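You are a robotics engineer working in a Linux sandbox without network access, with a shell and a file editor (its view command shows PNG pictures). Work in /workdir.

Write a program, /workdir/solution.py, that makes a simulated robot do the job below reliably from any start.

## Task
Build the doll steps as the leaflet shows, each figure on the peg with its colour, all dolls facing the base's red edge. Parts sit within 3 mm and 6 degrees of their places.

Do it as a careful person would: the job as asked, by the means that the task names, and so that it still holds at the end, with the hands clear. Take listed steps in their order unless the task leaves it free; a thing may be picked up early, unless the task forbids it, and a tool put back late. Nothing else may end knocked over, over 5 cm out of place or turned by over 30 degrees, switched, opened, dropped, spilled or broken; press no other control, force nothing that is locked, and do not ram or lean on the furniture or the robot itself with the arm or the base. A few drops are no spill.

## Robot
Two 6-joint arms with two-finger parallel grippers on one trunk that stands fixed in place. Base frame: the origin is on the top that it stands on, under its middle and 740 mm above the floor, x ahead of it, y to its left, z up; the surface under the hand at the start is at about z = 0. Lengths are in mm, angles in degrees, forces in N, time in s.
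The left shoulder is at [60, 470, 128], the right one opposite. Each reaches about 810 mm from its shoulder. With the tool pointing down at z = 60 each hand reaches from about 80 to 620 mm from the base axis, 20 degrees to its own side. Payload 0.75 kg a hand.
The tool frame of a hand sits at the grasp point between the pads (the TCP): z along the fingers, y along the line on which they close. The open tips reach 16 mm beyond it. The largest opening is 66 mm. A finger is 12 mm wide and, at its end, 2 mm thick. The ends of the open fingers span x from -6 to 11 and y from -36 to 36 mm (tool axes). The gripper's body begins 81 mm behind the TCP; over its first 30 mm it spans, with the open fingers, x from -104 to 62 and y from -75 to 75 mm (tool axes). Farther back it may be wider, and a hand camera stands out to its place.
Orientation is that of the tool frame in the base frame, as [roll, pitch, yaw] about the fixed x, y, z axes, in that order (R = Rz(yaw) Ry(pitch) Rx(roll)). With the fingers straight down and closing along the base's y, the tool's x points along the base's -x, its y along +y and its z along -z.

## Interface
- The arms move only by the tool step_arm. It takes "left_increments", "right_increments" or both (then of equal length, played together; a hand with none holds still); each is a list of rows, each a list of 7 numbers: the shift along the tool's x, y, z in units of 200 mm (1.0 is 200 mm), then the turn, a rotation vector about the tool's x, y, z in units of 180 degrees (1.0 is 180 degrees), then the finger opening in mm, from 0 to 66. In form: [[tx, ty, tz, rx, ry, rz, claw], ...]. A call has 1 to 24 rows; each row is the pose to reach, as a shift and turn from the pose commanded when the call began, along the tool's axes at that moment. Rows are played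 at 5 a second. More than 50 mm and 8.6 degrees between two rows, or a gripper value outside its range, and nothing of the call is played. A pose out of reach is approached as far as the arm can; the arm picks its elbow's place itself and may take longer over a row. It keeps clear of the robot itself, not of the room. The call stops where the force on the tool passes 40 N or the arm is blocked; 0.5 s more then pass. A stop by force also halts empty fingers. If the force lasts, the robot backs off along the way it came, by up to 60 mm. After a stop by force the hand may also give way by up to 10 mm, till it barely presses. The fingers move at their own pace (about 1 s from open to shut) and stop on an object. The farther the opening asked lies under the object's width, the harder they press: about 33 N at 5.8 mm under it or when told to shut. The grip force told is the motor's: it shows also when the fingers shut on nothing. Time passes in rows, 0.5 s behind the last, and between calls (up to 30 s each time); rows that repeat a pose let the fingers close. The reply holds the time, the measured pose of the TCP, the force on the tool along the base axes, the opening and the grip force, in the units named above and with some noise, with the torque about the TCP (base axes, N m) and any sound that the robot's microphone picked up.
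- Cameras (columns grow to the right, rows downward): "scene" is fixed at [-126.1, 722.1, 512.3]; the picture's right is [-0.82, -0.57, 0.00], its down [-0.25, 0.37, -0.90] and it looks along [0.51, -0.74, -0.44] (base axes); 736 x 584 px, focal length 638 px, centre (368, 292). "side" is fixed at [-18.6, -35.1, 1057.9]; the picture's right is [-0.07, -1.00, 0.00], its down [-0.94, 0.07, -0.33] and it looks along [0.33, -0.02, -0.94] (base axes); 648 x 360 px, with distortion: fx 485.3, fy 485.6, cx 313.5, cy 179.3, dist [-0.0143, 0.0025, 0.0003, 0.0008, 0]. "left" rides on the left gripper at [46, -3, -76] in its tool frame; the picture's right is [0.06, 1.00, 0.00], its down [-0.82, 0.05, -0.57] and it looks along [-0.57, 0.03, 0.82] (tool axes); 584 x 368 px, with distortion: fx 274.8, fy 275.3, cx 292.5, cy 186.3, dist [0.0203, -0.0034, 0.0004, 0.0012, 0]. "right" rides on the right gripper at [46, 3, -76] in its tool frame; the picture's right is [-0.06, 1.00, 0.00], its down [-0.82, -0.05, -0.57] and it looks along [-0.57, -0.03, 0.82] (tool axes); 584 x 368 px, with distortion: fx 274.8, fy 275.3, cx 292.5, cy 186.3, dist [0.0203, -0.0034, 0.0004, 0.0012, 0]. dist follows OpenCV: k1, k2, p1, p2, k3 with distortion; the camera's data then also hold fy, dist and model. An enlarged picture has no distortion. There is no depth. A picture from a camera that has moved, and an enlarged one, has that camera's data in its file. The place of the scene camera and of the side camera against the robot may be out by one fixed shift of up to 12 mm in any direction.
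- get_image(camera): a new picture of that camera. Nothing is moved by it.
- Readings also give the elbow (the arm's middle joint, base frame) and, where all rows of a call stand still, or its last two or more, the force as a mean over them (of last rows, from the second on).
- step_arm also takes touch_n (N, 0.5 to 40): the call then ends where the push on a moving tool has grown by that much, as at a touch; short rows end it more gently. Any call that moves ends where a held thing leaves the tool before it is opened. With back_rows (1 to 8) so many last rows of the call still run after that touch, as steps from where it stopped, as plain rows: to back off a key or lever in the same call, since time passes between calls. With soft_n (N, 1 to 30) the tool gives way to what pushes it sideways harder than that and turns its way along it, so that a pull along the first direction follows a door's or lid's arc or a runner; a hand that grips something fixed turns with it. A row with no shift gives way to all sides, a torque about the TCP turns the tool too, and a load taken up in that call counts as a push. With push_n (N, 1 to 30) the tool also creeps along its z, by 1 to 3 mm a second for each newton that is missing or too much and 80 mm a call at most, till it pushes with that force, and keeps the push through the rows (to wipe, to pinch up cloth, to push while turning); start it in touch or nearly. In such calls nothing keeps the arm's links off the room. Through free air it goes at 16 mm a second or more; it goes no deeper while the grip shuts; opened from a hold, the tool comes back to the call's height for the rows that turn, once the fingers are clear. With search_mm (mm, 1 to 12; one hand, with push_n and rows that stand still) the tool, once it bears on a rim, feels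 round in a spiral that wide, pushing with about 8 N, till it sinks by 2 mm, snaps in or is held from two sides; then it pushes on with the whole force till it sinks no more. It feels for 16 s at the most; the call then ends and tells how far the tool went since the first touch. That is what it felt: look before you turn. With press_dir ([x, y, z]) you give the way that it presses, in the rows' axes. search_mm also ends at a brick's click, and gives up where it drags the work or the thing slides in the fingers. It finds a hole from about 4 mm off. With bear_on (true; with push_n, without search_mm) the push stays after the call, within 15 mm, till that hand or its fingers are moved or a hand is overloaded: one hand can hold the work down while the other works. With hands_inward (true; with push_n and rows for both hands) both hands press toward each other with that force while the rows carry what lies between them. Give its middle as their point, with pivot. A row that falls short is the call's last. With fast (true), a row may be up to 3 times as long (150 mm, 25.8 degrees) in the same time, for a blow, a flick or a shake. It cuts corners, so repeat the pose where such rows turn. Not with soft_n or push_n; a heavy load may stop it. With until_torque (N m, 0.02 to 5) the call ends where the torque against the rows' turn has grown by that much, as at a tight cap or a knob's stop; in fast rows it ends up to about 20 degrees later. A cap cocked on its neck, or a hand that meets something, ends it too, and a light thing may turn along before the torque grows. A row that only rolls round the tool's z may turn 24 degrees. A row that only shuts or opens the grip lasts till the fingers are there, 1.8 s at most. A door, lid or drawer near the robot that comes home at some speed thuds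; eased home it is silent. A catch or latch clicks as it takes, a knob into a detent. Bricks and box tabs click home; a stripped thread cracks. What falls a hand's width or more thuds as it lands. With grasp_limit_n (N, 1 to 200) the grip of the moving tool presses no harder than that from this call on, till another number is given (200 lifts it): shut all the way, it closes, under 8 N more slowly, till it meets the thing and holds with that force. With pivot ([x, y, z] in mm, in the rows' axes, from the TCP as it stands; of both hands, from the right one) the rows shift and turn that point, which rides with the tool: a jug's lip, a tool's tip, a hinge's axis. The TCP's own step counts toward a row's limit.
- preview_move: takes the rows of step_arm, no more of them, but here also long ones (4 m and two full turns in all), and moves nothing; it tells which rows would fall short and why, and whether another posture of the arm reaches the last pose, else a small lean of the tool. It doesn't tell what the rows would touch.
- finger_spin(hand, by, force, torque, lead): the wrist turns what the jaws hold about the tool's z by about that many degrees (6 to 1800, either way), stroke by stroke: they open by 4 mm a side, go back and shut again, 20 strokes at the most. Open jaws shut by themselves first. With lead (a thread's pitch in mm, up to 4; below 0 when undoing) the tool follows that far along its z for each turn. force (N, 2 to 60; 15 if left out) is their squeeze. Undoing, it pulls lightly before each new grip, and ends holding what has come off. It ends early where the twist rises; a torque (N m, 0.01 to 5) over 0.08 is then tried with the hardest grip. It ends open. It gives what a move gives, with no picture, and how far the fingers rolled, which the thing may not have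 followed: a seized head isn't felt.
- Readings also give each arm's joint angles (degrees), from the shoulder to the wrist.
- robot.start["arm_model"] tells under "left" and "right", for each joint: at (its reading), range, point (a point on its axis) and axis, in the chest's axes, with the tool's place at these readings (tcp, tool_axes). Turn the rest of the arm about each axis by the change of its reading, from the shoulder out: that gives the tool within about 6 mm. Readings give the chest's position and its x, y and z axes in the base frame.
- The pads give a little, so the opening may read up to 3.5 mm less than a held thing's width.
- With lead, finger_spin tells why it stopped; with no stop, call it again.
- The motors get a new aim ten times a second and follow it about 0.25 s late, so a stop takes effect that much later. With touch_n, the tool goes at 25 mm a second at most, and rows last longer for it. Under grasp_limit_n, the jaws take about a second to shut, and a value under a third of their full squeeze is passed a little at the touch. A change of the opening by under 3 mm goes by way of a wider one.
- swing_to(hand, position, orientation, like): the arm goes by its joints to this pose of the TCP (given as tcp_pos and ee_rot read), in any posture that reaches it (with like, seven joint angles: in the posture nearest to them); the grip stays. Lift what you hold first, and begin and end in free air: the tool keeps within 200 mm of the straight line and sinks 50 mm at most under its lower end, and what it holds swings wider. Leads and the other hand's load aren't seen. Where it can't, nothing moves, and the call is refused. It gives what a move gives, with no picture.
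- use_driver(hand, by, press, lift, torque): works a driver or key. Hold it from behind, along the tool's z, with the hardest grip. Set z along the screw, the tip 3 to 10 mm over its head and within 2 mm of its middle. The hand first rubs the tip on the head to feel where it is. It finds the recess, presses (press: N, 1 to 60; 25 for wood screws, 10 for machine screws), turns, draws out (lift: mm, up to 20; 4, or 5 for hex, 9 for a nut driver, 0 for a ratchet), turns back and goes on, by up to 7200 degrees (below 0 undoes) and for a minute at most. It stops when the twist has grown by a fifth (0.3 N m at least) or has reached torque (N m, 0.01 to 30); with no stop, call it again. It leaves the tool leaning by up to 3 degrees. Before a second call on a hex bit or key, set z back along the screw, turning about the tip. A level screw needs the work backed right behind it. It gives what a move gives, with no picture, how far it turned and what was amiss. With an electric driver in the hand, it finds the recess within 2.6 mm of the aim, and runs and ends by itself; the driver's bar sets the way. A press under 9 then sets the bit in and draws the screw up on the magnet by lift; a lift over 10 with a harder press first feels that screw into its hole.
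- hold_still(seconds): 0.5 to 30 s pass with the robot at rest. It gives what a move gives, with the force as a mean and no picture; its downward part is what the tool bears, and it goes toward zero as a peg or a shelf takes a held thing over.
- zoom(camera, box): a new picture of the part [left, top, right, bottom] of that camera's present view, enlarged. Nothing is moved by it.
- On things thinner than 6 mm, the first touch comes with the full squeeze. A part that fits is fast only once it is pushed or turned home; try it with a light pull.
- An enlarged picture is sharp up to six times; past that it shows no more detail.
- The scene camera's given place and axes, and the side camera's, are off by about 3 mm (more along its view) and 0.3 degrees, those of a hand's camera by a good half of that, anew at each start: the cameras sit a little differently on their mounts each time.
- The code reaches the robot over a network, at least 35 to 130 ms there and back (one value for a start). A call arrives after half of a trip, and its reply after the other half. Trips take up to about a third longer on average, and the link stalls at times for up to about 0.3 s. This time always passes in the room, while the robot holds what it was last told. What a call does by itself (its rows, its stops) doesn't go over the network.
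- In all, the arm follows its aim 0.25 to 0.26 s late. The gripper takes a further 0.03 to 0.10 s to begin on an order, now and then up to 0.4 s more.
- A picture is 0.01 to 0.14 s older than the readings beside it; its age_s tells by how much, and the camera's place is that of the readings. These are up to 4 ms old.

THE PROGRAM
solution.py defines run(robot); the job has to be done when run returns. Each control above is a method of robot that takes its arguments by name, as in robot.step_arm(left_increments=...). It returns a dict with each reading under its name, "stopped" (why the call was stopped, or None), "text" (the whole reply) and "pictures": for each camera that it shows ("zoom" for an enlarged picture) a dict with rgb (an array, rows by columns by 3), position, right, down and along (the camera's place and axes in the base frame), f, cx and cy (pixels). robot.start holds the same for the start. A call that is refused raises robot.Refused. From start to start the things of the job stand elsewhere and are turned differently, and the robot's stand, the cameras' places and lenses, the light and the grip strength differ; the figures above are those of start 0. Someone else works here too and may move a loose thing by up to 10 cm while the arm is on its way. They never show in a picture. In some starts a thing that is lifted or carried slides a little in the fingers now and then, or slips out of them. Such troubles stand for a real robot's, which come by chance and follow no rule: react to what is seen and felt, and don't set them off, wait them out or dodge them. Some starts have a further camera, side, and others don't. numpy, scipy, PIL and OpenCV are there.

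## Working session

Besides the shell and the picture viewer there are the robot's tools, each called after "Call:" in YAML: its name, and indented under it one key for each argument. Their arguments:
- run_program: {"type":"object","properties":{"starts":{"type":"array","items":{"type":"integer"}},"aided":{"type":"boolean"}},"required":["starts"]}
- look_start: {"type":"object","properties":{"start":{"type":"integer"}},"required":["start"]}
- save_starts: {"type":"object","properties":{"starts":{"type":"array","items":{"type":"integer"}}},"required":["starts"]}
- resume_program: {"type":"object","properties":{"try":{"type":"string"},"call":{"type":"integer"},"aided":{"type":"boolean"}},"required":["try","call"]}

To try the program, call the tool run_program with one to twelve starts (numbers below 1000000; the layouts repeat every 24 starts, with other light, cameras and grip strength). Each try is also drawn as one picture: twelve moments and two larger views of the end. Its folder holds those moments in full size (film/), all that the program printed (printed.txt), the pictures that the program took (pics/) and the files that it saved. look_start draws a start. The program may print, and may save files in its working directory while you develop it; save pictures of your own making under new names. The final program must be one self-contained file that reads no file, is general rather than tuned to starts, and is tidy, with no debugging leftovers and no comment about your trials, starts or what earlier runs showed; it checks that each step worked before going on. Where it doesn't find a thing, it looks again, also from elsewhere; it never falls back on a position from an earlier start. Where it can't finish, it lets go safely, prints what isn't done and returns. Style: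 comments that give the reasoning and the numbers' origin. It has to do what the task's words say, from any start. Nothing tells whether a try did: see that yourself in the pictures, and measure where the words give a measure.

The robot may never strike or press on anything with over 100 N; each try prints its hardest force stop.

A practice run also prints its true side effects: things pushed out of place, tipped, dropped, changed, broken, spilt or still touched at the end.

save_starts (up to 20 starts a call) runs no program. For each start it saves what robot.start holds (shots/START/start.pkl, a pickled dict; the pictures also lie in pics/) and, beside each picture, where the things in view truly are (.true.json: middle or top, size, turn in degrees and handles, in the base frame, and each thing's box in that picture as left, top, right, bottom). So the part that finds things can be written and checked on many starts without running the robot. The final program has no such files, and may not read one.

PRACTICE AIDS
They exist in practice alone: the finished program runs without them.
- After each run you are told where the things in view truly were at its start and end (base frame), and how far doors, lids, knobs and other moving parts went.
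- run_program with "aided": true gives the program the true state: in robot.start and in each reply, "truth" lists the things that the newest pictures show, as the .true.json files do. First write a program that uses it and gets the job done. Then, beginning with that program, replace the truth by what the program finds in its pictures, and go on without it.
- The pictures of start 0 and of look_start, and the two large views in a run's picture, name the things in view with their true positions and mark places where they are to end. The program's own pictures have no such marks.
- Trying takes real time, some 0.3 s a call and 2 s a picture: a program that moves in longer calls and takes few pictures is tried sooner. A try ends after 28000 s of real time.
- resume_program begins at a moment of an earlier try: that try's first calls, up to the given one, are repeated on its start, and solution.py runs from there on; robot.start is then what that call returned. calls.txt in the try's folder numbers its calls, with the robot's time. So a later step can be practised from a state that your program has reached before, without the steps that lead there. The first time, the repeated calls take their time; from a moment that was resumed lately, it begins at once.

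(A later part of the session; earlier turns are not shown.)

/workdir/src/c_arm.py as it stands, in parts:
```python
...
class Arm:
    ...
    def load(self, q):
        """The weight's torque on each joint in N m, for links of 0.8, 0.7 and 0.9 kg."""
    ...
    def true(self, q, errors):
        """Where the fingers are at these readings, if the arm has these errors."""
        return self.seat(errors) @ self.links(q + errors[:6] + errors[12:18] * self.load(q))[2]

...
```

```bash
cd /workdir; sed -n 30,45p runs/018_start17/trace.txt | cut -c1-200; echo ...; sed -n 468,500p runs/018_start17/trace.txt | cut -c1-220; python3 - <<'E'
import json
for s in (17,20):
    import glob
    for f in sorted(glob.glob(f'shots/{s}/pics/*.true.json')):
        for t in json.load(open(f))['things']:
            if t['name']=='red doll': print(s,f,t)
E
```

```text
 109 guess [327.48  46.77  28.  ] [0. 0. 1.] 1297 0.90
 111 guess [327.33  46.77  28.  ] [0. 0. 1.] 1229 0.72
 112 guess [292.86  79.23  28.  ] [0. 0. 1.] 1131 0.26
 137 found black doll [ 351.42 -294.29   52.5 ] 0.00 2.46 1.50
 137 found blue doll [ 359.95 -439.35   19.18] 80.75 2.23 1.28
 137 found purple doll [ 468.29 -244.73   47.9 ] 0.00 2.22 1.36
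 137 found yellow doll [504.37  63.14  47.9 ] 0.00 2.22 1.18
 137 found white doll [151.96  51.59  29.9 ] 0.00 1.97 1.40
 137 found pink doll [ 477.5  -313.68   47.9 ] 0.00 1.86 0.94
 137 found red doll [ 156.8  -433.47   50.5 ] 0.00 1.41 0.89
 137 found pot [189.52  -9.53  48.  ] 0.00 1.27 1.44
 137 found orange doll [ 318.64 -408.15   29.9 ] 0.00 1.18 0.77
 137 found green doll [ 154.91 -188.     29.9 ] 0.00 1.16 1.08
 138 take pot right [   0.      0.     23.   -113.44  113.44   25.15] 0.00
 169 fit #26 r 0.87 tray:54/0.96 base:100/0.99 pot:65/0.75
 170 line right [ 1.24 -0.7  -0.3 ] [-0.14 -0.21  0.44 -0.04 -0.33 -0.01] [ 2.1  5.7 -1.2]
...
 902 err pot [-0.23 -0.01 -0.23 -0.14  0.16 -0.  ]
 909 line right [ 0.22  0.84 -0.86] [ 0.06  0.01  0.2  -0.15 -0.39  0.04] [ 1.7  2.8 -1.5]
 912 fit #128 lr 0.87 tray:209/0.75 first_side:11/0.91 second_side:21/0.76 green_tread:52/0.85 yellow_tread:74/0.96 red_tread:665/0.97 arch:267/0.74 base:7/0.86 pot:107/0.80
 912 check pot [-0.11 -0.61 -0.19  0.    0.   -0.  ] 0.00
 912 face right 30 [0, 180, np.float64(1.0)]
 918 fit #129 r 0.78 tray:310/0.87 base:14/1.00 red_doll:32/0.06
 918 fit #130 r 0.79 tray:308/0.88 base:14/1.00 red_doll:32/0.06
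 919 fit #131 r 0.78 tray:307/0.88 base:14/1.00 red_doll:33/0.03
 919 TROUBLE red doll the red doll is not where it was
 923 face right 30 [0, 180, np.float64(1.0)]
 925 fit #132 r 0.79 tray:312/0.87 base:14/1.00 red_doll:29/0.07
 925 fit #133 r 0.79 tray:311/0.87 base:14/1.00 red_doll:29/0.07
 926 fit #134 r 0.78 tray:310/0.87 base:14/1.00 red_doll:31/0.06
 926 face right 30 [0, 230, np.float64(0.8333333333333334)]
 928 fit #135 r 0.86 tray:298/0.88 green_tread:6/1.00 base:12/1.00
 929 face right -180 [0, 290, np.float64(0.9166666666666666)]
 935 fit #136 r 0.91 tray:127/0.98
 936 found red doll [ 216.16 -431.43   11.19] 98.00 0.95 0.36
 936 face right 135 [15, 180, np.float64(1.0)]
 939 fit #137 r 0.89 tray:121/0.89 red_doll:75/1.00
 940 fit #138 r 0.86 tray:118/0.97 red_doll:185/0.84
 940 facing red doll 19.84 28.56 0.00
 941 face right 135 [15, 230, np.float64(0.8333333333333334)]
 943 fit #139 r 0.80 tray:101/0.88
 943 face right 60 [15, 290, np.float64(0.9166666666666666)]
 948 fit #140 r 0.86 tray:259/0.88 first_side:12/1.00 second_side:11/0.73 green_tread:75/0.76 yellow_tread:77/0.88 red_tread:53/0.94 arch:29/0.83 base:119/0.92
 948 found red doll [ 215.53 -428.79   11.19] 98.00 1.23 0.54
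 948 face right 90 [15, 180, np.float64(1.0)]
 952 fit #141 r 0.88 tray:206/0.90 first_side:15/1.00 second_side:22/0.82 green_tread:135/0.75 yellow_tread:52/0.85 base:170/0.96 red_doll:75/0.99
 953 fit #142 r 0.82 tray:47/0.96 red_doll:225/0.83
 953 facing red doll 25.04 30.27 0.00
 953 check red doll [ 191.7  -523.5  -130.66   78.02   97.7   104.45] 30.27
 955 take red doll right [ -0.   -10.6   36.63 -89.35  89.35  53.68] 2.00
17 shots/17/pics/000_left.true.json {'name': 'red doll', 'centre': [156.0, -439.0, 51.0], 'size': [30.0, 30.0, 69.0], 'yaw': 106.0, 'tilt': 0, 'foot_top_z': [17.0, 86.0]}
17 shots/17/pics/000_right.true.json {'name': 'red doll', 'centre': [156.0, -439.0, 51.0], 'size': [30.0, 30.0, 69.0], 'yaw': 106.0, 'tilt': 0, 'foot_top_z': [17.0, 86.0]}
17 shots/17/pics/000_scene.true.json {'name': 'red doll', 'centre': [156.0, -439.0, 51.0], 'size': [30.0, 30.0, 69.0], 'yaw': 106.0, 'tilt': 0, 'foot_top_z': [17.0, 86.0], 'box': [642, 287, 661, 326]}
17 shots/17/pics/000_side.true.json {'name': 'red doll', 'centre': [156.0, -439.0, 51.0], 'size': [30.0, 30.0, 69.0], 'yaw': 106.0, 'tilt': 0, 'foot_top_z': [17.0, 86.0], 'box': [245, 289, 255, 298]}
20 shots/20/pics/000_left.true.json {'name': 'red doll', 'centre': [137.0, -424.0, 50.0], 'size': [30.0, 30.0, 69.0], 'yaw': -28.0, 'tilt': 0, 'foot_top_z': [16.0, 85.0]}
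20 shots/20/pics/000_right.true.json {'name': 'red doll', 'centre': [137.0, -424.0, 50.0], 'size': [30.0, 30.0, 69.0], 'yaw': -28.0, 'tilt': 0, 'foot_top_z': [16.0, 85.0]}
20 shots/20/pics/000_scene.true.json {'name': 'red doll', 'centre': [137.0, -424.0, 50.0], 'size': [30.0, 30.0, 69.0], 'yaw': -28.0, 'tilt': 0, 'foot_top_z': [16.0, 85.0], 'box': [518, 250, 533, 284]}
20 shots/20/pics/000_side.true.json {'name': 'red doll', 'centre': [137.0, -424.0, 50.0], 'size': [30.0, 30.0, 69.0], 'yaw': -28.0, 'tilt': 0, 'foot_top_z': [16.0, 85.0], 'box': [489, 194, 508, 208]}
```

View /workdir/runs/018_start17/film.png

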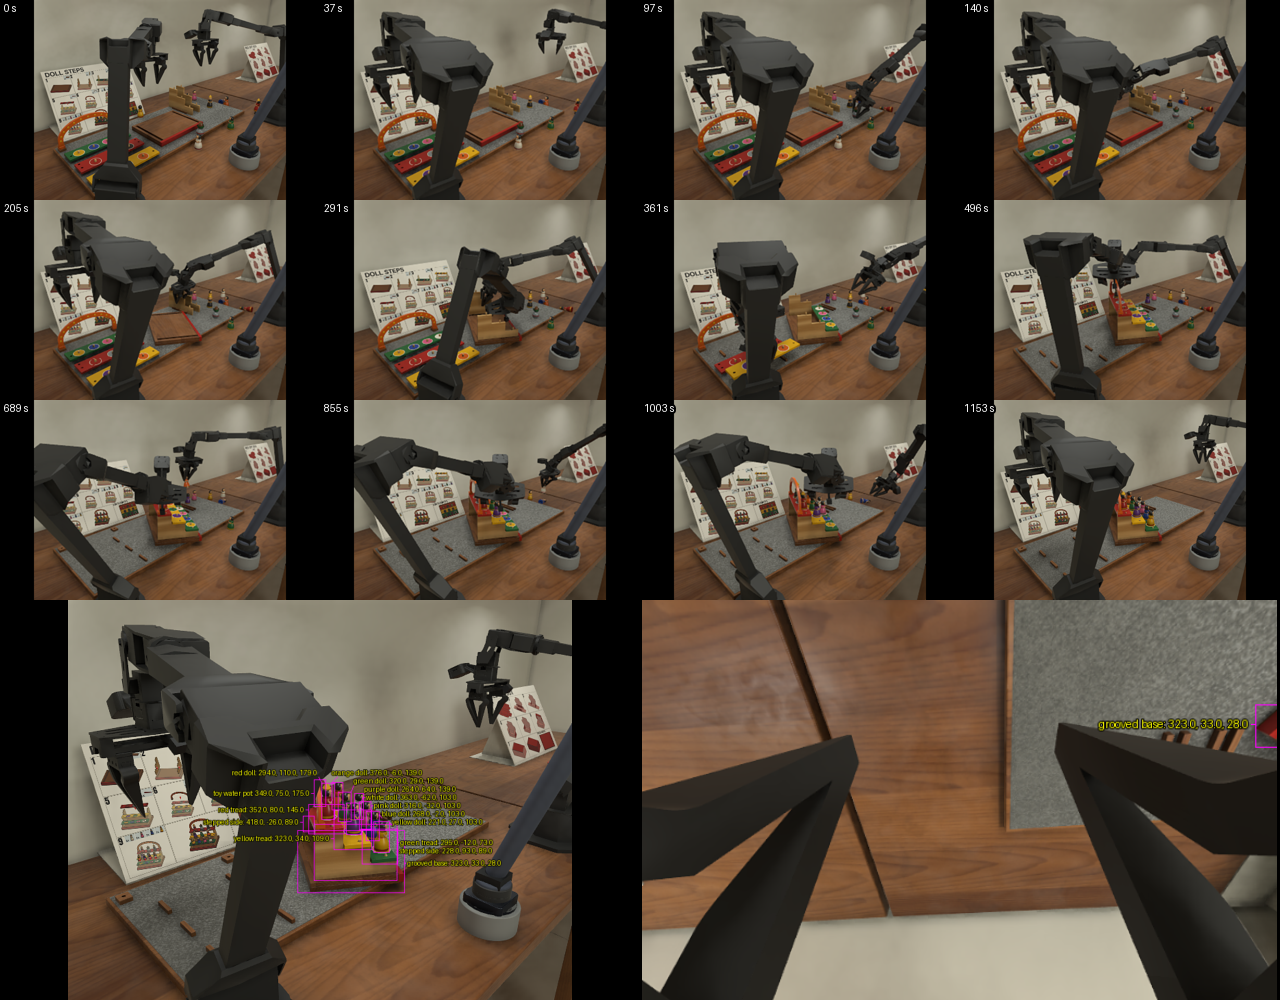

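```bash
cd /workdir; cat tools/show.py; python3 - <<'E'
import json,glob,numpy as np
for f in sorted(glob.glob('runs/018_start17/pics/*.json')):
    if 'true' in f: continue
    c=json.load(open(f))
    try:
        p=np.array([156,-439,50.])-np.array(c['position']);z=p@c['along']
        u=c['cx']+c['f']*(p@c['right'])/z;v=c['cy']+c['f']*(p@c['down'])/z
    except Exception as e: print(f,e,c.keys());break
    if z>0 and 0<u<2*c['cx'] and 0<v<2*c['cy']: print(f.split('/')[-1],int(u),int(v),int(z),end=' | ')
E
```

```text
"show.py cols scale run:n,n,n ..."
import sys;sys.path.insert(0,'/workdir/tools')
from util import *
ims=[];lab=[];sc=float(sys.argv[2])
for a in sys.argv[3:]:
    r,ns=a.split(':');r=r.replace('_','_start') if 'start' not in r else r
    for n in ns.split(','):
        I=cv2.imread(f'/workdir/runs/{r}/fits/{int(n):04d}.jpg')
        for k in range(0,len(I),372): ims.append(cv2.resize(I[k:k+372],None,fx=sc,fy=sc,interpolation=cv2.INTER_AREA));lab.append(r.replace('start','')+' #'+n)
sheet(ims,int(sys.argv[1]),labels=lab)
000_scene.json 656 304 1153 | 000_side.json 249 296 1031 | 024_zoom.json 64 112 299 | 026_zoom.json 135 46 303 | 031_zoom.json 456 160 341 | 033_zoom.json 390 243 380 | 042_zoom.json 245 290 493 | 045_zoom.json 236 319 446 | 050_zoom.json 238 296 463 | 247_zoom.json 175 349 732 | 250_zoom.json 169 366 693 | 254_zoom.json 169 351 709 | 286_zoom.json 248 333 764 | 289_zoom.json 244 355 716 | 295_zoom.json 245 337 740 | 319_zoom.json 217 335 757 | 322_zoom.json 210 356 713 | 329_zoom.json 212 340 733 | 348_zoom.json 164 292 805 | 351_zoom.json 161 309 768 | 356_zoom.json 163 294 786 | 440_zoom.json 36 232 237 | 447_zoom.json 0 243 211 | 473_zoom.json 307 68 165 | 479_zoom.json 310 64 165 | 481_zoom.json 309 76 187 | 484_zoom.json 291 81 245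 | 486_zoom.json 370 161 172 | 487_zoom.json 491 408 172 | 489_zoom.json 352 132 222 | 491_zoom.json 352 51 225 | 493_zoom.json 414 95 137 | 510_zoom.json 564 83 203 | 515_zoom.json 513 105 252 | 564_zoom.json 192 226 256 | 567_zoom.json 170 277 209 | 571_zoom.json 177 233 225 | 572_zoom.json 127 362 225 | 613_zoom.json 524 210 251 | 616_zoom.json 577 257 206 | 620_zoom.json 552 217 223 | 696_zoom.json 55 96 484 | 762_zoom.json 39 95 425 | 768_zoom.json 466 161 292 | 798_zoom.json 353 191 396 | 800_zoom.json 386 237 270 | 801_zoom.json 519 641 270 | 803_zoom.json 448 166 299 | 825_zoom.json 197 161 309 | 830_zoom.json 210 161 351 | 867_zoom.json 51 114 434 | 897_zoom.json 157 134 569 | 
```

```bash
cd /workdir; python3 - <<'E'
import cv2,numpy as np
ims=[]
for n in (24,26,31,33,440,473,479,481):
    I=cv2.imread(f'runs/018_start17/pics/{n:03d}_zoom.png');I=cv2.resize(I,(584,372));cv2.putText(I,str(n),(5,20),0,.6,(0,255,255),2);ims.append(I)
cv2.imwrite('view/a.png',np.vstack([np.hstack(ims[k:k+2]) for k in range(0,8,2)]))
E
```

```text
(no output)
```

View /workdir/view/a.png

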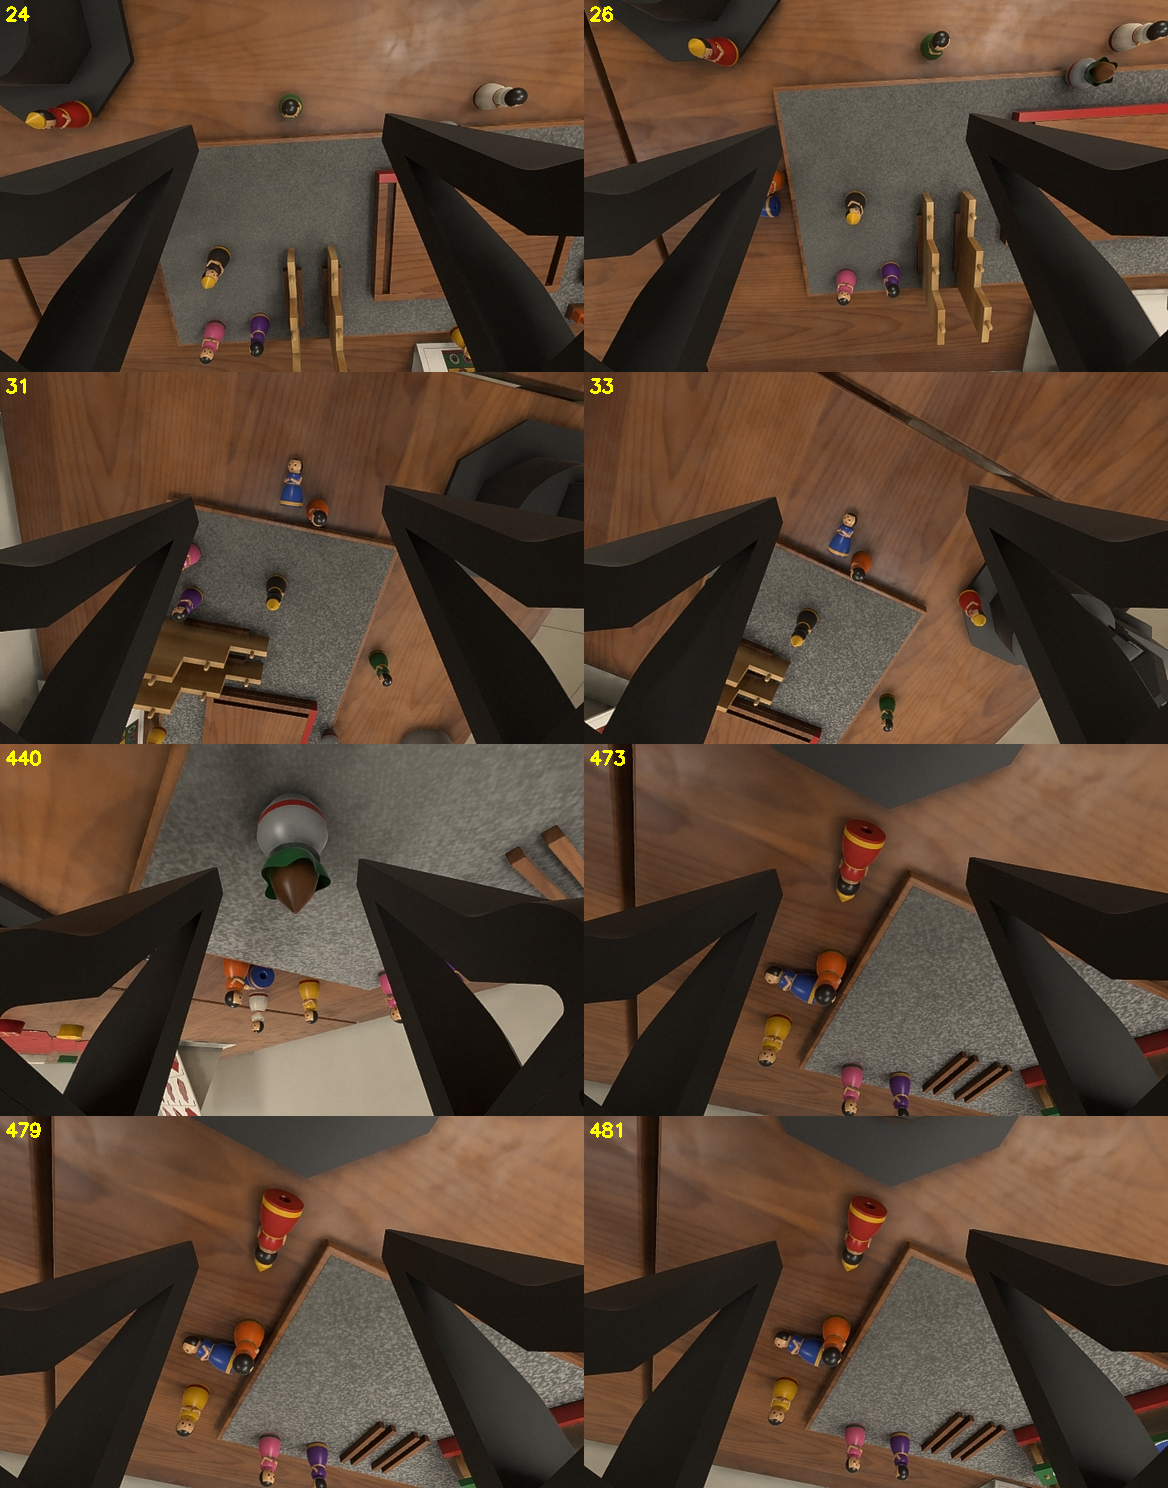

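```bash
cd /workdir; python3 - <<'E'
import cv2,numpy as np,json
ims=[]
for n in (33,42,50,247,254,286,319,348,447):
    c=json.load(open(f'runs/018_start17/pics/{n:03d}_zoom.json'))
    p=np.array([176,-439,30.])-np.array(c['position']);z=p@c['along']
    u=c['cx']+c['f']*(p@c['right'])/z;v=c['cy']+c['f']*(p@c['down'])/z
    I=cv2.imread(f'runs/018_start17/pics/{n:03d}_zoom.png');r=130*c['f']/z
    M=np.array([[150/r,0,150-u*150/r],[0,150/r,150-v*150/r]]);I=cv2.warpAffine(I,M,(300,300));cv2.putText(I,str(n),(5,20),0,.6,(0,255,255),2);ims.append(I)
cv2.imwrite('view/a.png',np.vstack([np.hstack(ims[k:k+3]) for k in range(0,9,3)]))
E
grep -n "zoom" runs/018_start17/calls.txt | head -3; grep -E "^ *(33|42|50|247|254|286|319|348|447)[ :.]" runs/018_start17/calls.txt | cut -c1-100
```

```text
5:5 6.4 s zoom
7:7 9.3 s zoom
9:9 12.6 s zoom
33 75.7 s zoom
42 91.1 s step_arm
50 103.0 s zoom
247 343.4 s step_arm
254 354.0 s step_arm
286 390.3 s step_arm
319 425.2 s zoom
348 450.4 s step_arm
447 572.5 s zoom
```

View /workdir/view/a.png

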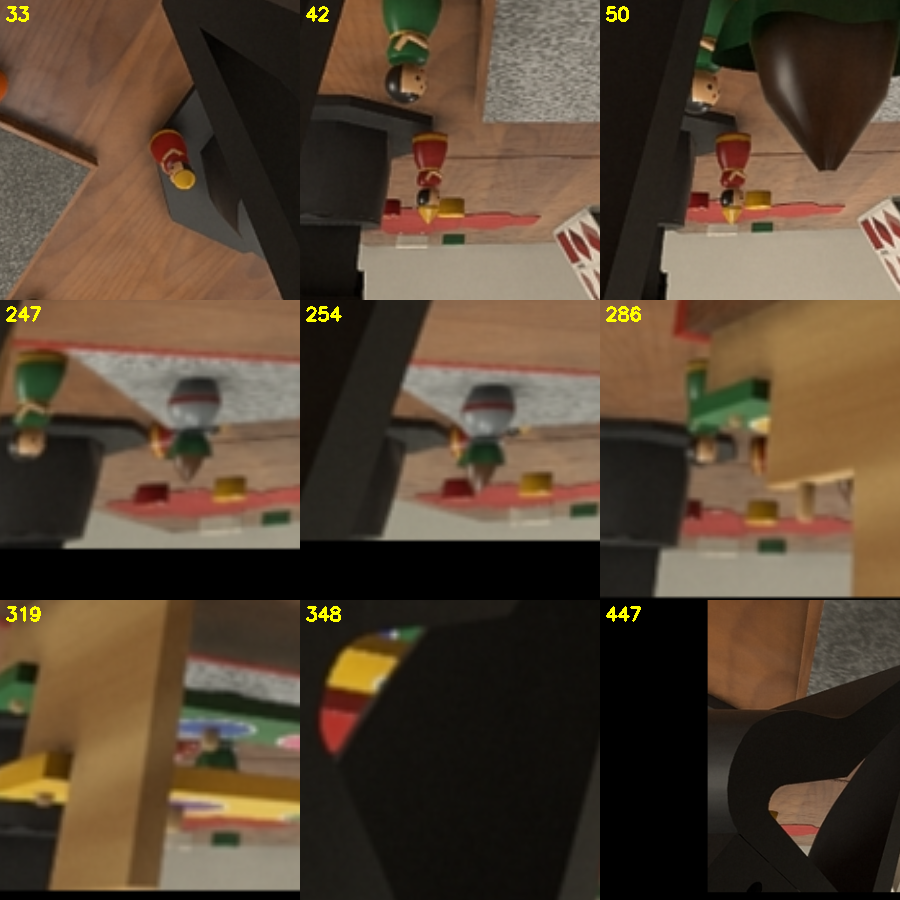

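```bash
cd /workdir; ls runs | tr '\n' ' '; grep -ln preview_move tools/*.py runs/*/solution.py | tr '\n' ' '; echo; for f in tools/g1.py tools/g2.py tools/g3.py tools/g4.py; do echo "## $f"; head -c 1500 $f; done
```

```text
003_start5 004_start18 005_start0 006_start14 006_start15 007_start4 007_start7 008_start7 009_start14 009_start7 010_start11 010_start16 010_start2 010_start20 010_start22 011_start24 011_start26 011_start29 011_start31 011_start32 011_start37 011_start38 011_start45 012_start22 012_start38 013_start0 013_start2 013_start4 014_start14 014_start22 014_start38 014_start46 015_start0 015_start14 015_start18 015_start5 016_start5 017_start0 018_start1 018_start10 018_start12 018_start13 018_start17 018_start21 018_start3 018_start8 019_start48 019_start49 019_start52 019_start53 019_start54 019_start57 019_start58 019_start64 019_start66 019_start71 tools/e2.py tools/fakerobot.py runs/005_start0/solution.py runs/016_start5/solution.py runs/017_start0/solution.py runs/018_start1/solution.py runs/018_start10/solution.py runs/018_start12/solution.py runs/018_start13/solution.py runs/018_start17/solution.py runs/018_start21/solution.py runs/018_start3/solution.py runs/018_start8/solution.py runs/019_start48/solution.py runs/019_start49/solution.py runs/019_start52/solution.py runs/019_start53/solution.py runs/019_start54/solution.py runs/019_start57/solution.py runs/019_start58/solution.py runs/019_start64/solution.py runs/019_start66/solution.py runs/019_start71/solution.py 
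## tools/g1.py
from util import *
from g_bench import *
from replay import Fake
import re
W=Bench(Fake(pickle.load(open('/workdir/shots/5/start.pkl','rb'))));R,L=W.right,W.left
out=pickle.load(open('/workdir/runs/016_start5/prev.pkl','rb'))
from collections import Counter
C=Counter();rows=[]
for tag,name,P,ql,qr,text in out:
    m=re.search(r'\(row (\d+): ([^;]*);',text);L.q=ql
    C[tag,m and m[2]]+=1
    k=int(m[1]) if m else None
    def d(T):
        q=R.joints(T);B=R.balls(q,40)
        if tag=='arms':
            th=L.balls(L.q,40);D=cdist(B[:,:3],th[:,:3])-th[:,3]-B[:,3:];i,j=np.unravel_index(D.argmin(),D.shape);return round(D.min()),int(i),int(j)
        if tag=='pole':
            D=np.hypot(B[:,0],B[:,1])-B[:,3];i=D.argmin();return round(D.min()),int(i),round(B[i,2])
        D=np.hypot(*(B[:-10,:2]-R.shoulder[:2]).T)-B[:-10,3];D=np.where(B[:-10,2]-B[:-10,3]<190,D,999);i=D.argmin()
        up=R.links(q)[0];U=apply(up,[(0,0,z) for z in range(0,300,10)]);E=cdist(B[:-10,:3],U).min(1)-B[:-10,3]
        return round(D.min()),int(i),round(B[i,2]),'up',round(E.min()),int(E.argmin()),round(q[2]/DEG)
    if k and k>2: rows.append((tag,m[2][-12:],k,d(P[k-2]),d(P[k-1])))
    elif not k: rows.append((tag,'ok',0,min(d(T) for T in P[1:])))
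print(C,len(FINGER))
for t in('foot','pole','arms'):
    print(t,'ok:',*[r[3] for r in sorted((r for r in rows if r[0]==t and r[1]=='ok'),key=lambda r:r[3])[:8]])
    for r in sorted((r for r in rows if r[0]==t and r[1]!='ok'),key=lambda r:-r[4][0])[:22]: prin## tools/g2.py
from util import *
from g_bench import *
from replay import Fake
import re
from scipy.optimize import differential_evolution as de
W=Bench(Fake(pickle.load(open('/workdir/shots/5/start.pkl','rb'))));R,L=W.right,W.left
out=pickle.load(open('/workdir/runs/016_start5/prev.pkl','rb'))
FREE,HIT=[],[]
for tag,name,P,ql,qr,text in out:
    if tag!='foot' or 'joint' in text: continue
    m=re.search(r'\(row (\d+): ([^;]*);',text);k=int(m[1]) if m else None
    def B(T):
        q=R.joints(T);b=R.balls(q,40)[:-10];b[:,:2]-=R.shoulder[:2];return b,q[0]
    if k and k>2: FREE.append(B(P[k-2]));HIT.append(B(P[k-1]))
    elif not k: FREE.append(B(P[-1]))
for frame in('base','waist'):
    F,H=[np.array([np.c_[b[:,:3]@rot_z(q0*(frame=='waist')),b[:,3]] for b,q0 in S]) for S in(FREE,HIT)]
    def dist(b,x):
        e=np.stack([b[...,0]-x[0],b[...,1]-x[1],-b[...,1]-x[2],b[...,2]-x[3]],-1)
        e=np.stack([e[...,0],np.maximum(e[...,1],e[...,2]),e[...,3]],-1)
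        return (np.linalg.norm(np.maximum(e,0),axis=-1)+np.minimum(e.max(-1),0)-b[...,3]-x[4]).min(1)
    def cost(x): return np.maximum(dist(H,x),0).sum()*3+np.maximum(-dist(F,x),0).sum()
    r=de(cost,[(0,140),(0,140),(0,140),(20,200),(0,80)],seed=0,maxiter=60,tol=1e-3)
    print(frame,r.x,r.fun,np.sort(dist(H,r.x))[::-1].round(),np.sort(dist(F,r.x))[:20].round())
## tools/g3.py
exec(open('g2.py').read().split("for frame in")[0])
ims=[]
for frame in('base','waist'):
  for z0,z1 in((0,70),(70,115),(115,175)):
    I=np.full((420,420,3),255,'uint8');px=lambda p:(int(60+2*p[0]),int(260-2*p[1]))
    for r in(60,80,100,120): cv2.circle(I,px((0,0)),2*r,(200,200,200),1)
    for S,c in((FREE,(0,190,0)),(HIT,(0,0,255))):
        for b,q0 in S:
            p=b[:,:3]@rot_z(q0*(frame=='waist'));d=np.hypot(p[:,0],p[:,1]);low=p[:,2]-.5*b[:,3]
            m=(low>z0)&(low<=z1)
            if not m.any(): continue
            i=np.flatnonzero(m)[np.argmin((d-b[:,3])[m])];cv2.circle(I,px(p[i,:2]*(1-b[i,3]/d[i])),3,c,-1 if S is FREE else 1)
    ims.append(I)
sheet(ims,3,labels=['base 0-70','70-115','115-175','waist 0-70','70-115','115-175'])
## tools/g4.py
exec(open('g2.py').read().split("for frame in")[0])
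F,H=[np.array([b for b,q0 in S]) for S in(FREE,HIT)]
def dist(b,x):
    s=Shape().lathe(0,0,[(0,x[0],1),(x[1],x[0],1),(x[1]+x[3],x[2],1),(175,x[2],1)]);s.cone=np.array([c[1:] for c in s.cones],float).T
    return (s.distance(b[...,:3].reshape(-1,3)).reshape(b.shape[:2])-b[...,3]-3*(b[...,3]>3)).min(1)
def cost(x): return np.maximum(dist(H,x),0).sum()*4+np.maximum(-dist(F,x),0).sum()
r=de(cost,[(90,140),(20,120),(50,100),(1,50)],seed=0,maxiter=40,tol=1e-3)
print(r.x,r.fun,np.sort(dist(H,r.x))[::-1].round(),np.sort(dist(F,r.x))[:30].round())
```

```bash
cd /workdir; python3 - <<'E'
import pickle,re
from collections import Counter
out=pickle.load(open('runs/016_start5/prev.pkl','rb'))
C=Counter()
for tag,name,P,ql,qr,text in out:
    t=re.sub(r'[-\d.]+','#',text)
    C[(tag,t)]+=1
for k,v in C.most_common(12): print(v,k)
print([o[-1] for o in out if o[0]=='foot'][:4])
E
sed -n '/^def run/,$p' runs/016_start5/solution.py | head -70; cat tools/build.py
```

```text
88 ('foot', 'every row is in reach')
66 ('arms', 'every row is in reach')
20 ('pole', 'every row is in reach')
6 ('foot', "right hand would fall short: row #, # (row #: the arm would meet the robot's body; short by # mm and # degrees; no clear posture reaches the last pose from here; it does with the tool turned by [#, #, #] degrees about the base axes)")
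6 ('arms', 'right hand would fall short: row #, # (row #: the arm would meet the other arm; short by # mm and # degrees; no clear posture reaches the last pose from here; it does with the tool turned by [#, #, #] degrees about the base axes)')
5 ('pole', "right hand would fall short: row #, # (row #: the arm would meet the robot's body; short by # mm and # degrees; no clear posture reaches the last pose from here; it does with the tool turned by [#, #, #] degrees about the base axes)")
4 ('foot', "right hand would fall short: row # (row #: the arm would meet the robot's body; short by # mm and # degrees; no clear posture reaches the last pose from here; it does with the tool turned by [#, #, #] degrees about the base axes)")
4 ('arms', 'right hand would fall short: row # (row #: the arm would meet the other arm; short by # mm and # degrees; no clear posture reaches the last pose from here; it does with the tool turned by [#, #, #] degrees about the base axes)')
3 ('foot', "right hand would fall short: row #, #, # (row #: the arm would meet the robot's body; short by # mm and # degrees; no clear posture reaches the last pose from here; it does with the tool turned by [#, #, #] degrees about the base axes)")
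3 ('foot', "right hand would fall short: row #, #, #, # (row #: the arm would meet the robot's body; short by # mm and # degrees; no clear posture reaches the last pose from here)")
3 ('foot', 'right hand would fall short: row #, #, #, #, #, #, #, #, #, #, #, #, #, #, #, #, #, #, #, #, #, # (row #: joint # at its end (# is at the shoulder); short by # mm and # degrees; no clear posture reaches the last pose from here; it does with the tool turned by [#, #, #] degrees about the base axes)')
3 ('pole', "right hand would fall short: row #, #, #, #, # (row #: the arm would meet the robot's body; short by # mm and # degrees; no clear posture reaches the last pose from here; it does with the tool turned by [#, #, #] degrees about the base axes)")
['every row is in reach', 'every row is in reach', 'every row is in reach', 'every row is in reach']
def run(robot):
    W=Bench(robot);rng=np.random.default_rng(1);out=[]
    W.fog=[Body("fog", slab_shape((150, 700), (-660, 660), 150), np.eye(4))]
    for a in W.arms: a.sync()
    def prev(a,poses,tag,grip=40):
        o=inv(a.links(a.aim)[2])
        rows=[[*(six(o@T)/np.repeat([200,np.pi],3)).tolist(),grip] for T in poses]
        try: r=robot.preview_move(**{a.name+'_increments':rows})
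        except robot.Refused as e: r={'text':'REFUSED '+str(e)}
        out.append((tag,a.name,poses,W.left.q,W.right.q,r['text']))
        if len(out)%40==1: print(tag,list(r),r['text'][:600])
    W.park(W.left);W.travel(W.right,down((300,-470,230)),40);R,L=W.right,W.left
    n=0
    while n<120:
        d=rng.uniform(130,260);an=rng.uniform(-60,90)*DEG;p=R.shoulder*[1,1,0]+[d*np.cos(an),d*np.sin(an),rng.uniform(15,60)]
        T=down(p,rng.uniform(-180,180),rng.choice([0,25,25,45,52]))@flat(0,0,0,np.pi*(rng.uniform()<.3))
        A=shift(90*np.cos(an),90*np.sin(an),90)@T;P=[between(A,T,s) for s in np.linspace(0,1,22)]
        Q=[R.solve(X) for X in P]
        if any(q is None for q in Q) or abs(Q[0][5]-R.q[5])>150*DEG or np.max(abs(np.diff(Q,axis=0)))>.3: continue
        n+=1;prev(R,[R.links((R.q+Q[0])/2)[2]]+P,'foot')
    W.travel(R,down((250,-200,260)),40);n=0
    while n<40:
        an=rng.uniform(-100,0)*DEG;u=np.array([np.cos(an),np.sin(an),0]);T=down(60*u+[0,0,rng.uniform(30,350)],rng.uniform(-180,180),rng.choice([0,25,45]))
        A=shift(*200*u)@T;P=[between(A,T,s) for s in np.linspace(0,1,22)];Q=[R.solve(X) for X in P]
        if any(q is None for q in Q) or abs(Q[0][5]-R.q[5])>150*DEG or np.max(abs(np.diff(Q,axis=0)))>.3: continue
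        n+=1;prev(R,[R.links((R.q+Q[0])/2)[2]]+P,'pole')
    W.travel(R,down((300,-260,300)),40)
    for tl,roll in((80,90),(50,0),(20,0)):
        W.travel(L,down((300,20,260),-70,tl)@flat(0,0,0,roll*DEG),40);n=0
        while n<30:
            T=down(np.array([300,20,260])+rng.normal(0,[25,10,25])+[0,-20,0],rng.uniform(-180,180),rng.choice([10,25,45]))
            A=shift(0,-130,0)@T@shift(0,0,-60);P=[between(A,T,s) for s in np.linspace(0,1,22)];Q=[R.solve(X) for X in P]
            if any(q is None for q in Q) or abs(Q[0][5]-R.q[5])>150*DEG or np.max(abs(np.diff(Q,axis=0)))>.3: continue
            n+=1;prev(R,[R.links((R.q+Q[0])/2)[2]]+P,'arms')
    pickle.dump(out,open('prev.pkl','wb'))
"build.py [dev]: joins src/*.py into solution.py"
import sys,glob,re,ast
dev='dev' in sys.argv
DOC=open('/workdir/src/_doc.txt').read()
out=[]
for f in sorted(glob.glob('/workdir/src/[a-z]_*.py')):
    s=open(f).read()
    s=re.sub(r'^from [a-z]_\w+ import \*\n','',s,flags=re.M)
    if not dev:
        drop=set()
        for n in ast.walk(ast.parse(s)):
            if isinstance(n,ast.Expr) and 'TRACE' in (getattr(n.value,'id',None),getattr(getattr(n.value,'func',None),'id',None)):
                drop|=set(range(n.lineno-1,n.end_lineno))
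        s=''.join(l for i,l in enumerate(s.splitlines(True)) if i not in drop and not l.startswith('import sys; TRACE'))
    out.append(s.strip('\n')+'\n')
s='\n\n'.join(out)
if dev: s="import sys\nsys.path[:0]=['/workdir/tools','/workdir/src']\nimport dev\n"+s+"\nrun=dev.wrap_run(run)\n"
else:
    s=DOC+s
    assert 'TRACE' not in s
compile(s,'solution.py','exec')
open('/workdir/solution.py','w').write(s)
print(len(s.splitlines()),'lines; long:',sum(len(l)>120 for l in s.splitlines()))
```

```bash
cd /workdir; cat tools/dev.py tools/util.py | head -150; cat tools/fakerobot.py
```

```text
"development hooks: trace log and annotated pictures"
from util import *
import builtins
T0=time.time();N=[0];W=[None];KEEP=[]
def fmt(a):
    if isinstance(a,np.ndarray): return np.array2string(a,precision=2,suppress_small=True,max_line_width=200)
    if isinstance(a,float): return '%.2f'%a
    return str(a)
class Stop(BaseException): pass
BAD=[0];LIMIT=[5400,14]
def wrap_run(run):
    def go(robot):
        try: run(robot)
        except Stop: print('STOPPED by the development cap')
        print('cpu %.0f s, real %.0f s'%(time.process_time(),time.time()-T0))
    return go
def trace(tag,*a):
    BAD[0]+=tag=='TROUBLE'
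    if time.time()-T0>LIMIT[0] or BAD[0]>LIMIT[1]: raise Stop
    if tag=='widened' and a[0]==a[1]: return
    if tag=='job': W[0]=a[0];return
    if tag=='play':
        with open('plays.pkl','ab') as f: pickle.dump((a[0].name,np.array(a[1]),a[0].q,a[0].force,a[0].way,a[0].held is not None),f)
        if np.max(abs(a[0].q-a[0].aim))<2.5*DEG and 'short' not in a[2]['text']: return
        tag,a='SHORT',[a[0].name,(a[0].q-a[0].aim)/DEG,a[0].q/DEG,a[2]['text'][:420].replace('\n',' | ')]
    if tag=='fit':
        views,r=a;N[0]+=1;os.makedirs('fits',exist_ok=True)
        ims=[overlay(v,list(r.seen),1,3,[b for b in W[0].things if b not in r.seen]) for v in views]
        cv2.imwrite('fits/%04d.jpg'%N[0],np.vstack(ims),[1,90])
        with open('keep.pkl','ab') as f: pickle.dump((N[0],[(v.arm.name,cv2.imencode('.png',np.clip(v.rgb/v.gain,0,255).round().astype('uint8'))[1],v.gain,v.f,v.c,v.camera,cv2.imencode('.png',v.free.astype('uint8'))[1],v.hand.T,v.arm.width) for v in views],{b.name:b.T for b in W[0].things},[x.held.name for x in W[0].arms if x.held]),f)
        a=['#%d'%N[0],''.join(v.arm.name[0] for v in views),'%.2f'%r.found]+['%s:%d/%.2f'%(b.name.replace(' ','_'),r.seen[b],r.support[b]) for b in r.seen if r.seen[b]>5]
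    with open('trace.txt','a') as f: f.write('%4d %s %s\n'%(time.time()-T0,tag,' '.join(fmt(x) for x in a)))
import sys,pickle,json,glob,time,os;sys.path[:0]=['/workdir/src','/workdir/tools']
from f_find import *
np.set_printoptions(precision=2,suppress=True,linewidth=220)
def bgr(v): return np.ascontiguousarray(np.clip(v.rgb if hasattr(v,'rgb') else v,0,255).astype('uint8')[...,::-1])
def overlay(view,bodies,sc=2,spacing=3,others=(),mask=False):
    I=bgr(view)
    if mask: I[~view.free]=I[~view.free]//2+np.uint8([60,0,60])
    I=cv2.resize(I,None,fx=sc,fy=sc,interpolation=cv2.INTER_CUBIC)
    for b in bodies:
        if not in_sight(view,b): continue
        px=visible_edges(view,b,list(bodies)+list(others),spacing)[1]
        for u in px: cv2.circle(I,tuple(np.rint(((u+.5)*sc-.5)*4).astype(int)),int(1.5*sc),(255,255,0),-1,cv2.LINE_AA,2)
    return I
def sheet(ims,cols,out='/workdir/view/a.png',labels=None):
    h=max(i.shape[0] for i in ims);w=max(i.shape[1] for i in ims);M=np.zeros(((len(ims)+cols-1)//cols*h,cols*w,3),'uint8')
    for k,i in enumerate(ims):
        i=i.copy()
        if labels is not None: cv2.putText(i,str(labels[k]),(3,13),0,0.45,(0,255,255),1)
        M[k//cols*h:k//cols*h+i.shape[0],k%cols*w:k%cols*w+i.shape[1]]=i
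    cv2.imwrite(out,M)
def truth_of(n):
    T={}
    for f in glob.glob(f'/workdir/shots/{n%24}/pics/*.true.json'):
        for t in json.load(open(f))['things']: T[t['name'],tuple(t['centre'])]=t
    return list(T.values())
def startno(): return int(os.getcwd().split('start')[-1].split('_')[0])
PN=dict(red=RED,green=GREEN,yellow=YELLOW,orange=ORANGE,white=WHITE,pink=PINK,blue=BLUE,purple=PURPLE,black=BLACK)
def true_bodies(n):
    "tray and dict of bodies from the saved truth (development only)"
    B={};k=0
    for t in truth_of(n):
        x,y,z=t['centre'];T=flat(x,y,t['foot_top_z'][0],t['yaw']*DEG);nm=t['name']
        if nm=='grooved base': B['base']=Body('base',base_shape(),T)
        elif nm=='stepped side': k+=1;B['side%d'%k]=Body('side%d'%k,side_shape(),T)
        elif nm in TREADS: B[nm]=Body(nm,tread_shape(*TREADS[nm]),T)
        elif 'doll' in nm or 'pot' in nm:
            sh=pot_shape() if 'pot' in nm else doll_shape(PN[nm.split()[0]])
            B[nm]=Body(nm,sh,T);B[nm].truth=t
    a=B['green tread'].T[:2,3];b=(B['side1'].T[:2,3]+B['side2'].T[:2,3])/2
    yaw=np.arctan2(*(b-a)[::-1])-np.arctan2(92-66,212.5+295);K=flat(*a,0,yaw)@shift(295,-66,0)
    tray=Body('tray',tray_shape(),K)
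    B['arch']=Body('arch',arch_shape(),K@shift(-295,145.3,29))
    for b in B.values(): b.put(b.T,tray)
    return tray,B
def records(f):
    with open(f,'rb') as h:
        while True:
            try: yield pickle.load(h)
            except EOFError: return
def kept(run,want=None):
    "number, views, poses, held of each fit in a run"
    for n,vs,T,held in records(f'/workdir/runs/{run}/keep.pkl'):
        if want is not None and n not in want: continue
        V=[]
        for name,png,gain,f,c,cam,free,hand,width in vs:
            v=View(dict(rgb=cv2.imdecode(png,1)*gain,f=f,cx=c[0]+.5,cy=c[1]+.5),Body(name,None,hand),inv(hand)@cam);v.free=cv2.imdecode(free,0)>0;v.name=name;v.width=width;v.gain=gain;V.append(v)
        yield n,V,T,held
def shape_of(k):
    return (pot_shape() if 'pot' in k else doll_shape(PN[k.split()[0]]) if 'doll' in k else tread_shape(*TREADS[k]) if 'tread' in k else globals()[k.rstrip('12').split()[-1]+'_shape']())
"kinematic stand-in to catch plain errors offline"
from util import *
class Kin:
    def __init__(s,n):
        s.start=pickle.load(open(f'/workdir/shots/{n%24}/start.pkl','rb'));s.r=dict(s.start);s.r['stopped']=None;s.r['text']='';s.rows=0;s.calls=0
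        s.A={h:Arm(s,h) for h in('left','right')}
    def put(s,h,T):
        s.cmd=getattr(s,'cmd',{});s.cmd[h]=T;a=s.A[h];q=a.joints(T);T=a.links(q+a.lag(q))[2]
        s.r[h+'_tcp_pos']=T[:3,3];s.r[h+'_ee_rot']=Rotation.from_matrix(T[:3,:3]).as_euler('xyz',degrees=True);return s.r
    def swing_to(s,hand,position,orientation): return s.put(hand,pose(Rotation.from_euler('xyz',orientation,degrees=True).as_matrix(),position))
    def step_arm(s,**k):
        (h,rows),=k.items();h=h.split('_')[0];s.rows+=len(rows);s.calls+=1
        s.r[h+'_grip_width']=rows[-1][6] or s.want
        return s.put(h,s.cmd[h]@small(np.array(rows[-1][:6])*np.repeat([200,np.pi],3)))
    def preview_move(s,**k): return dict(text='')
    def zoom(s,camera,box): return dict(pictures=dict(zoom=dict(rgb=np.full((372,584,3),100,'uint8'),f=280.,cx=293.,cy=188.)))
```

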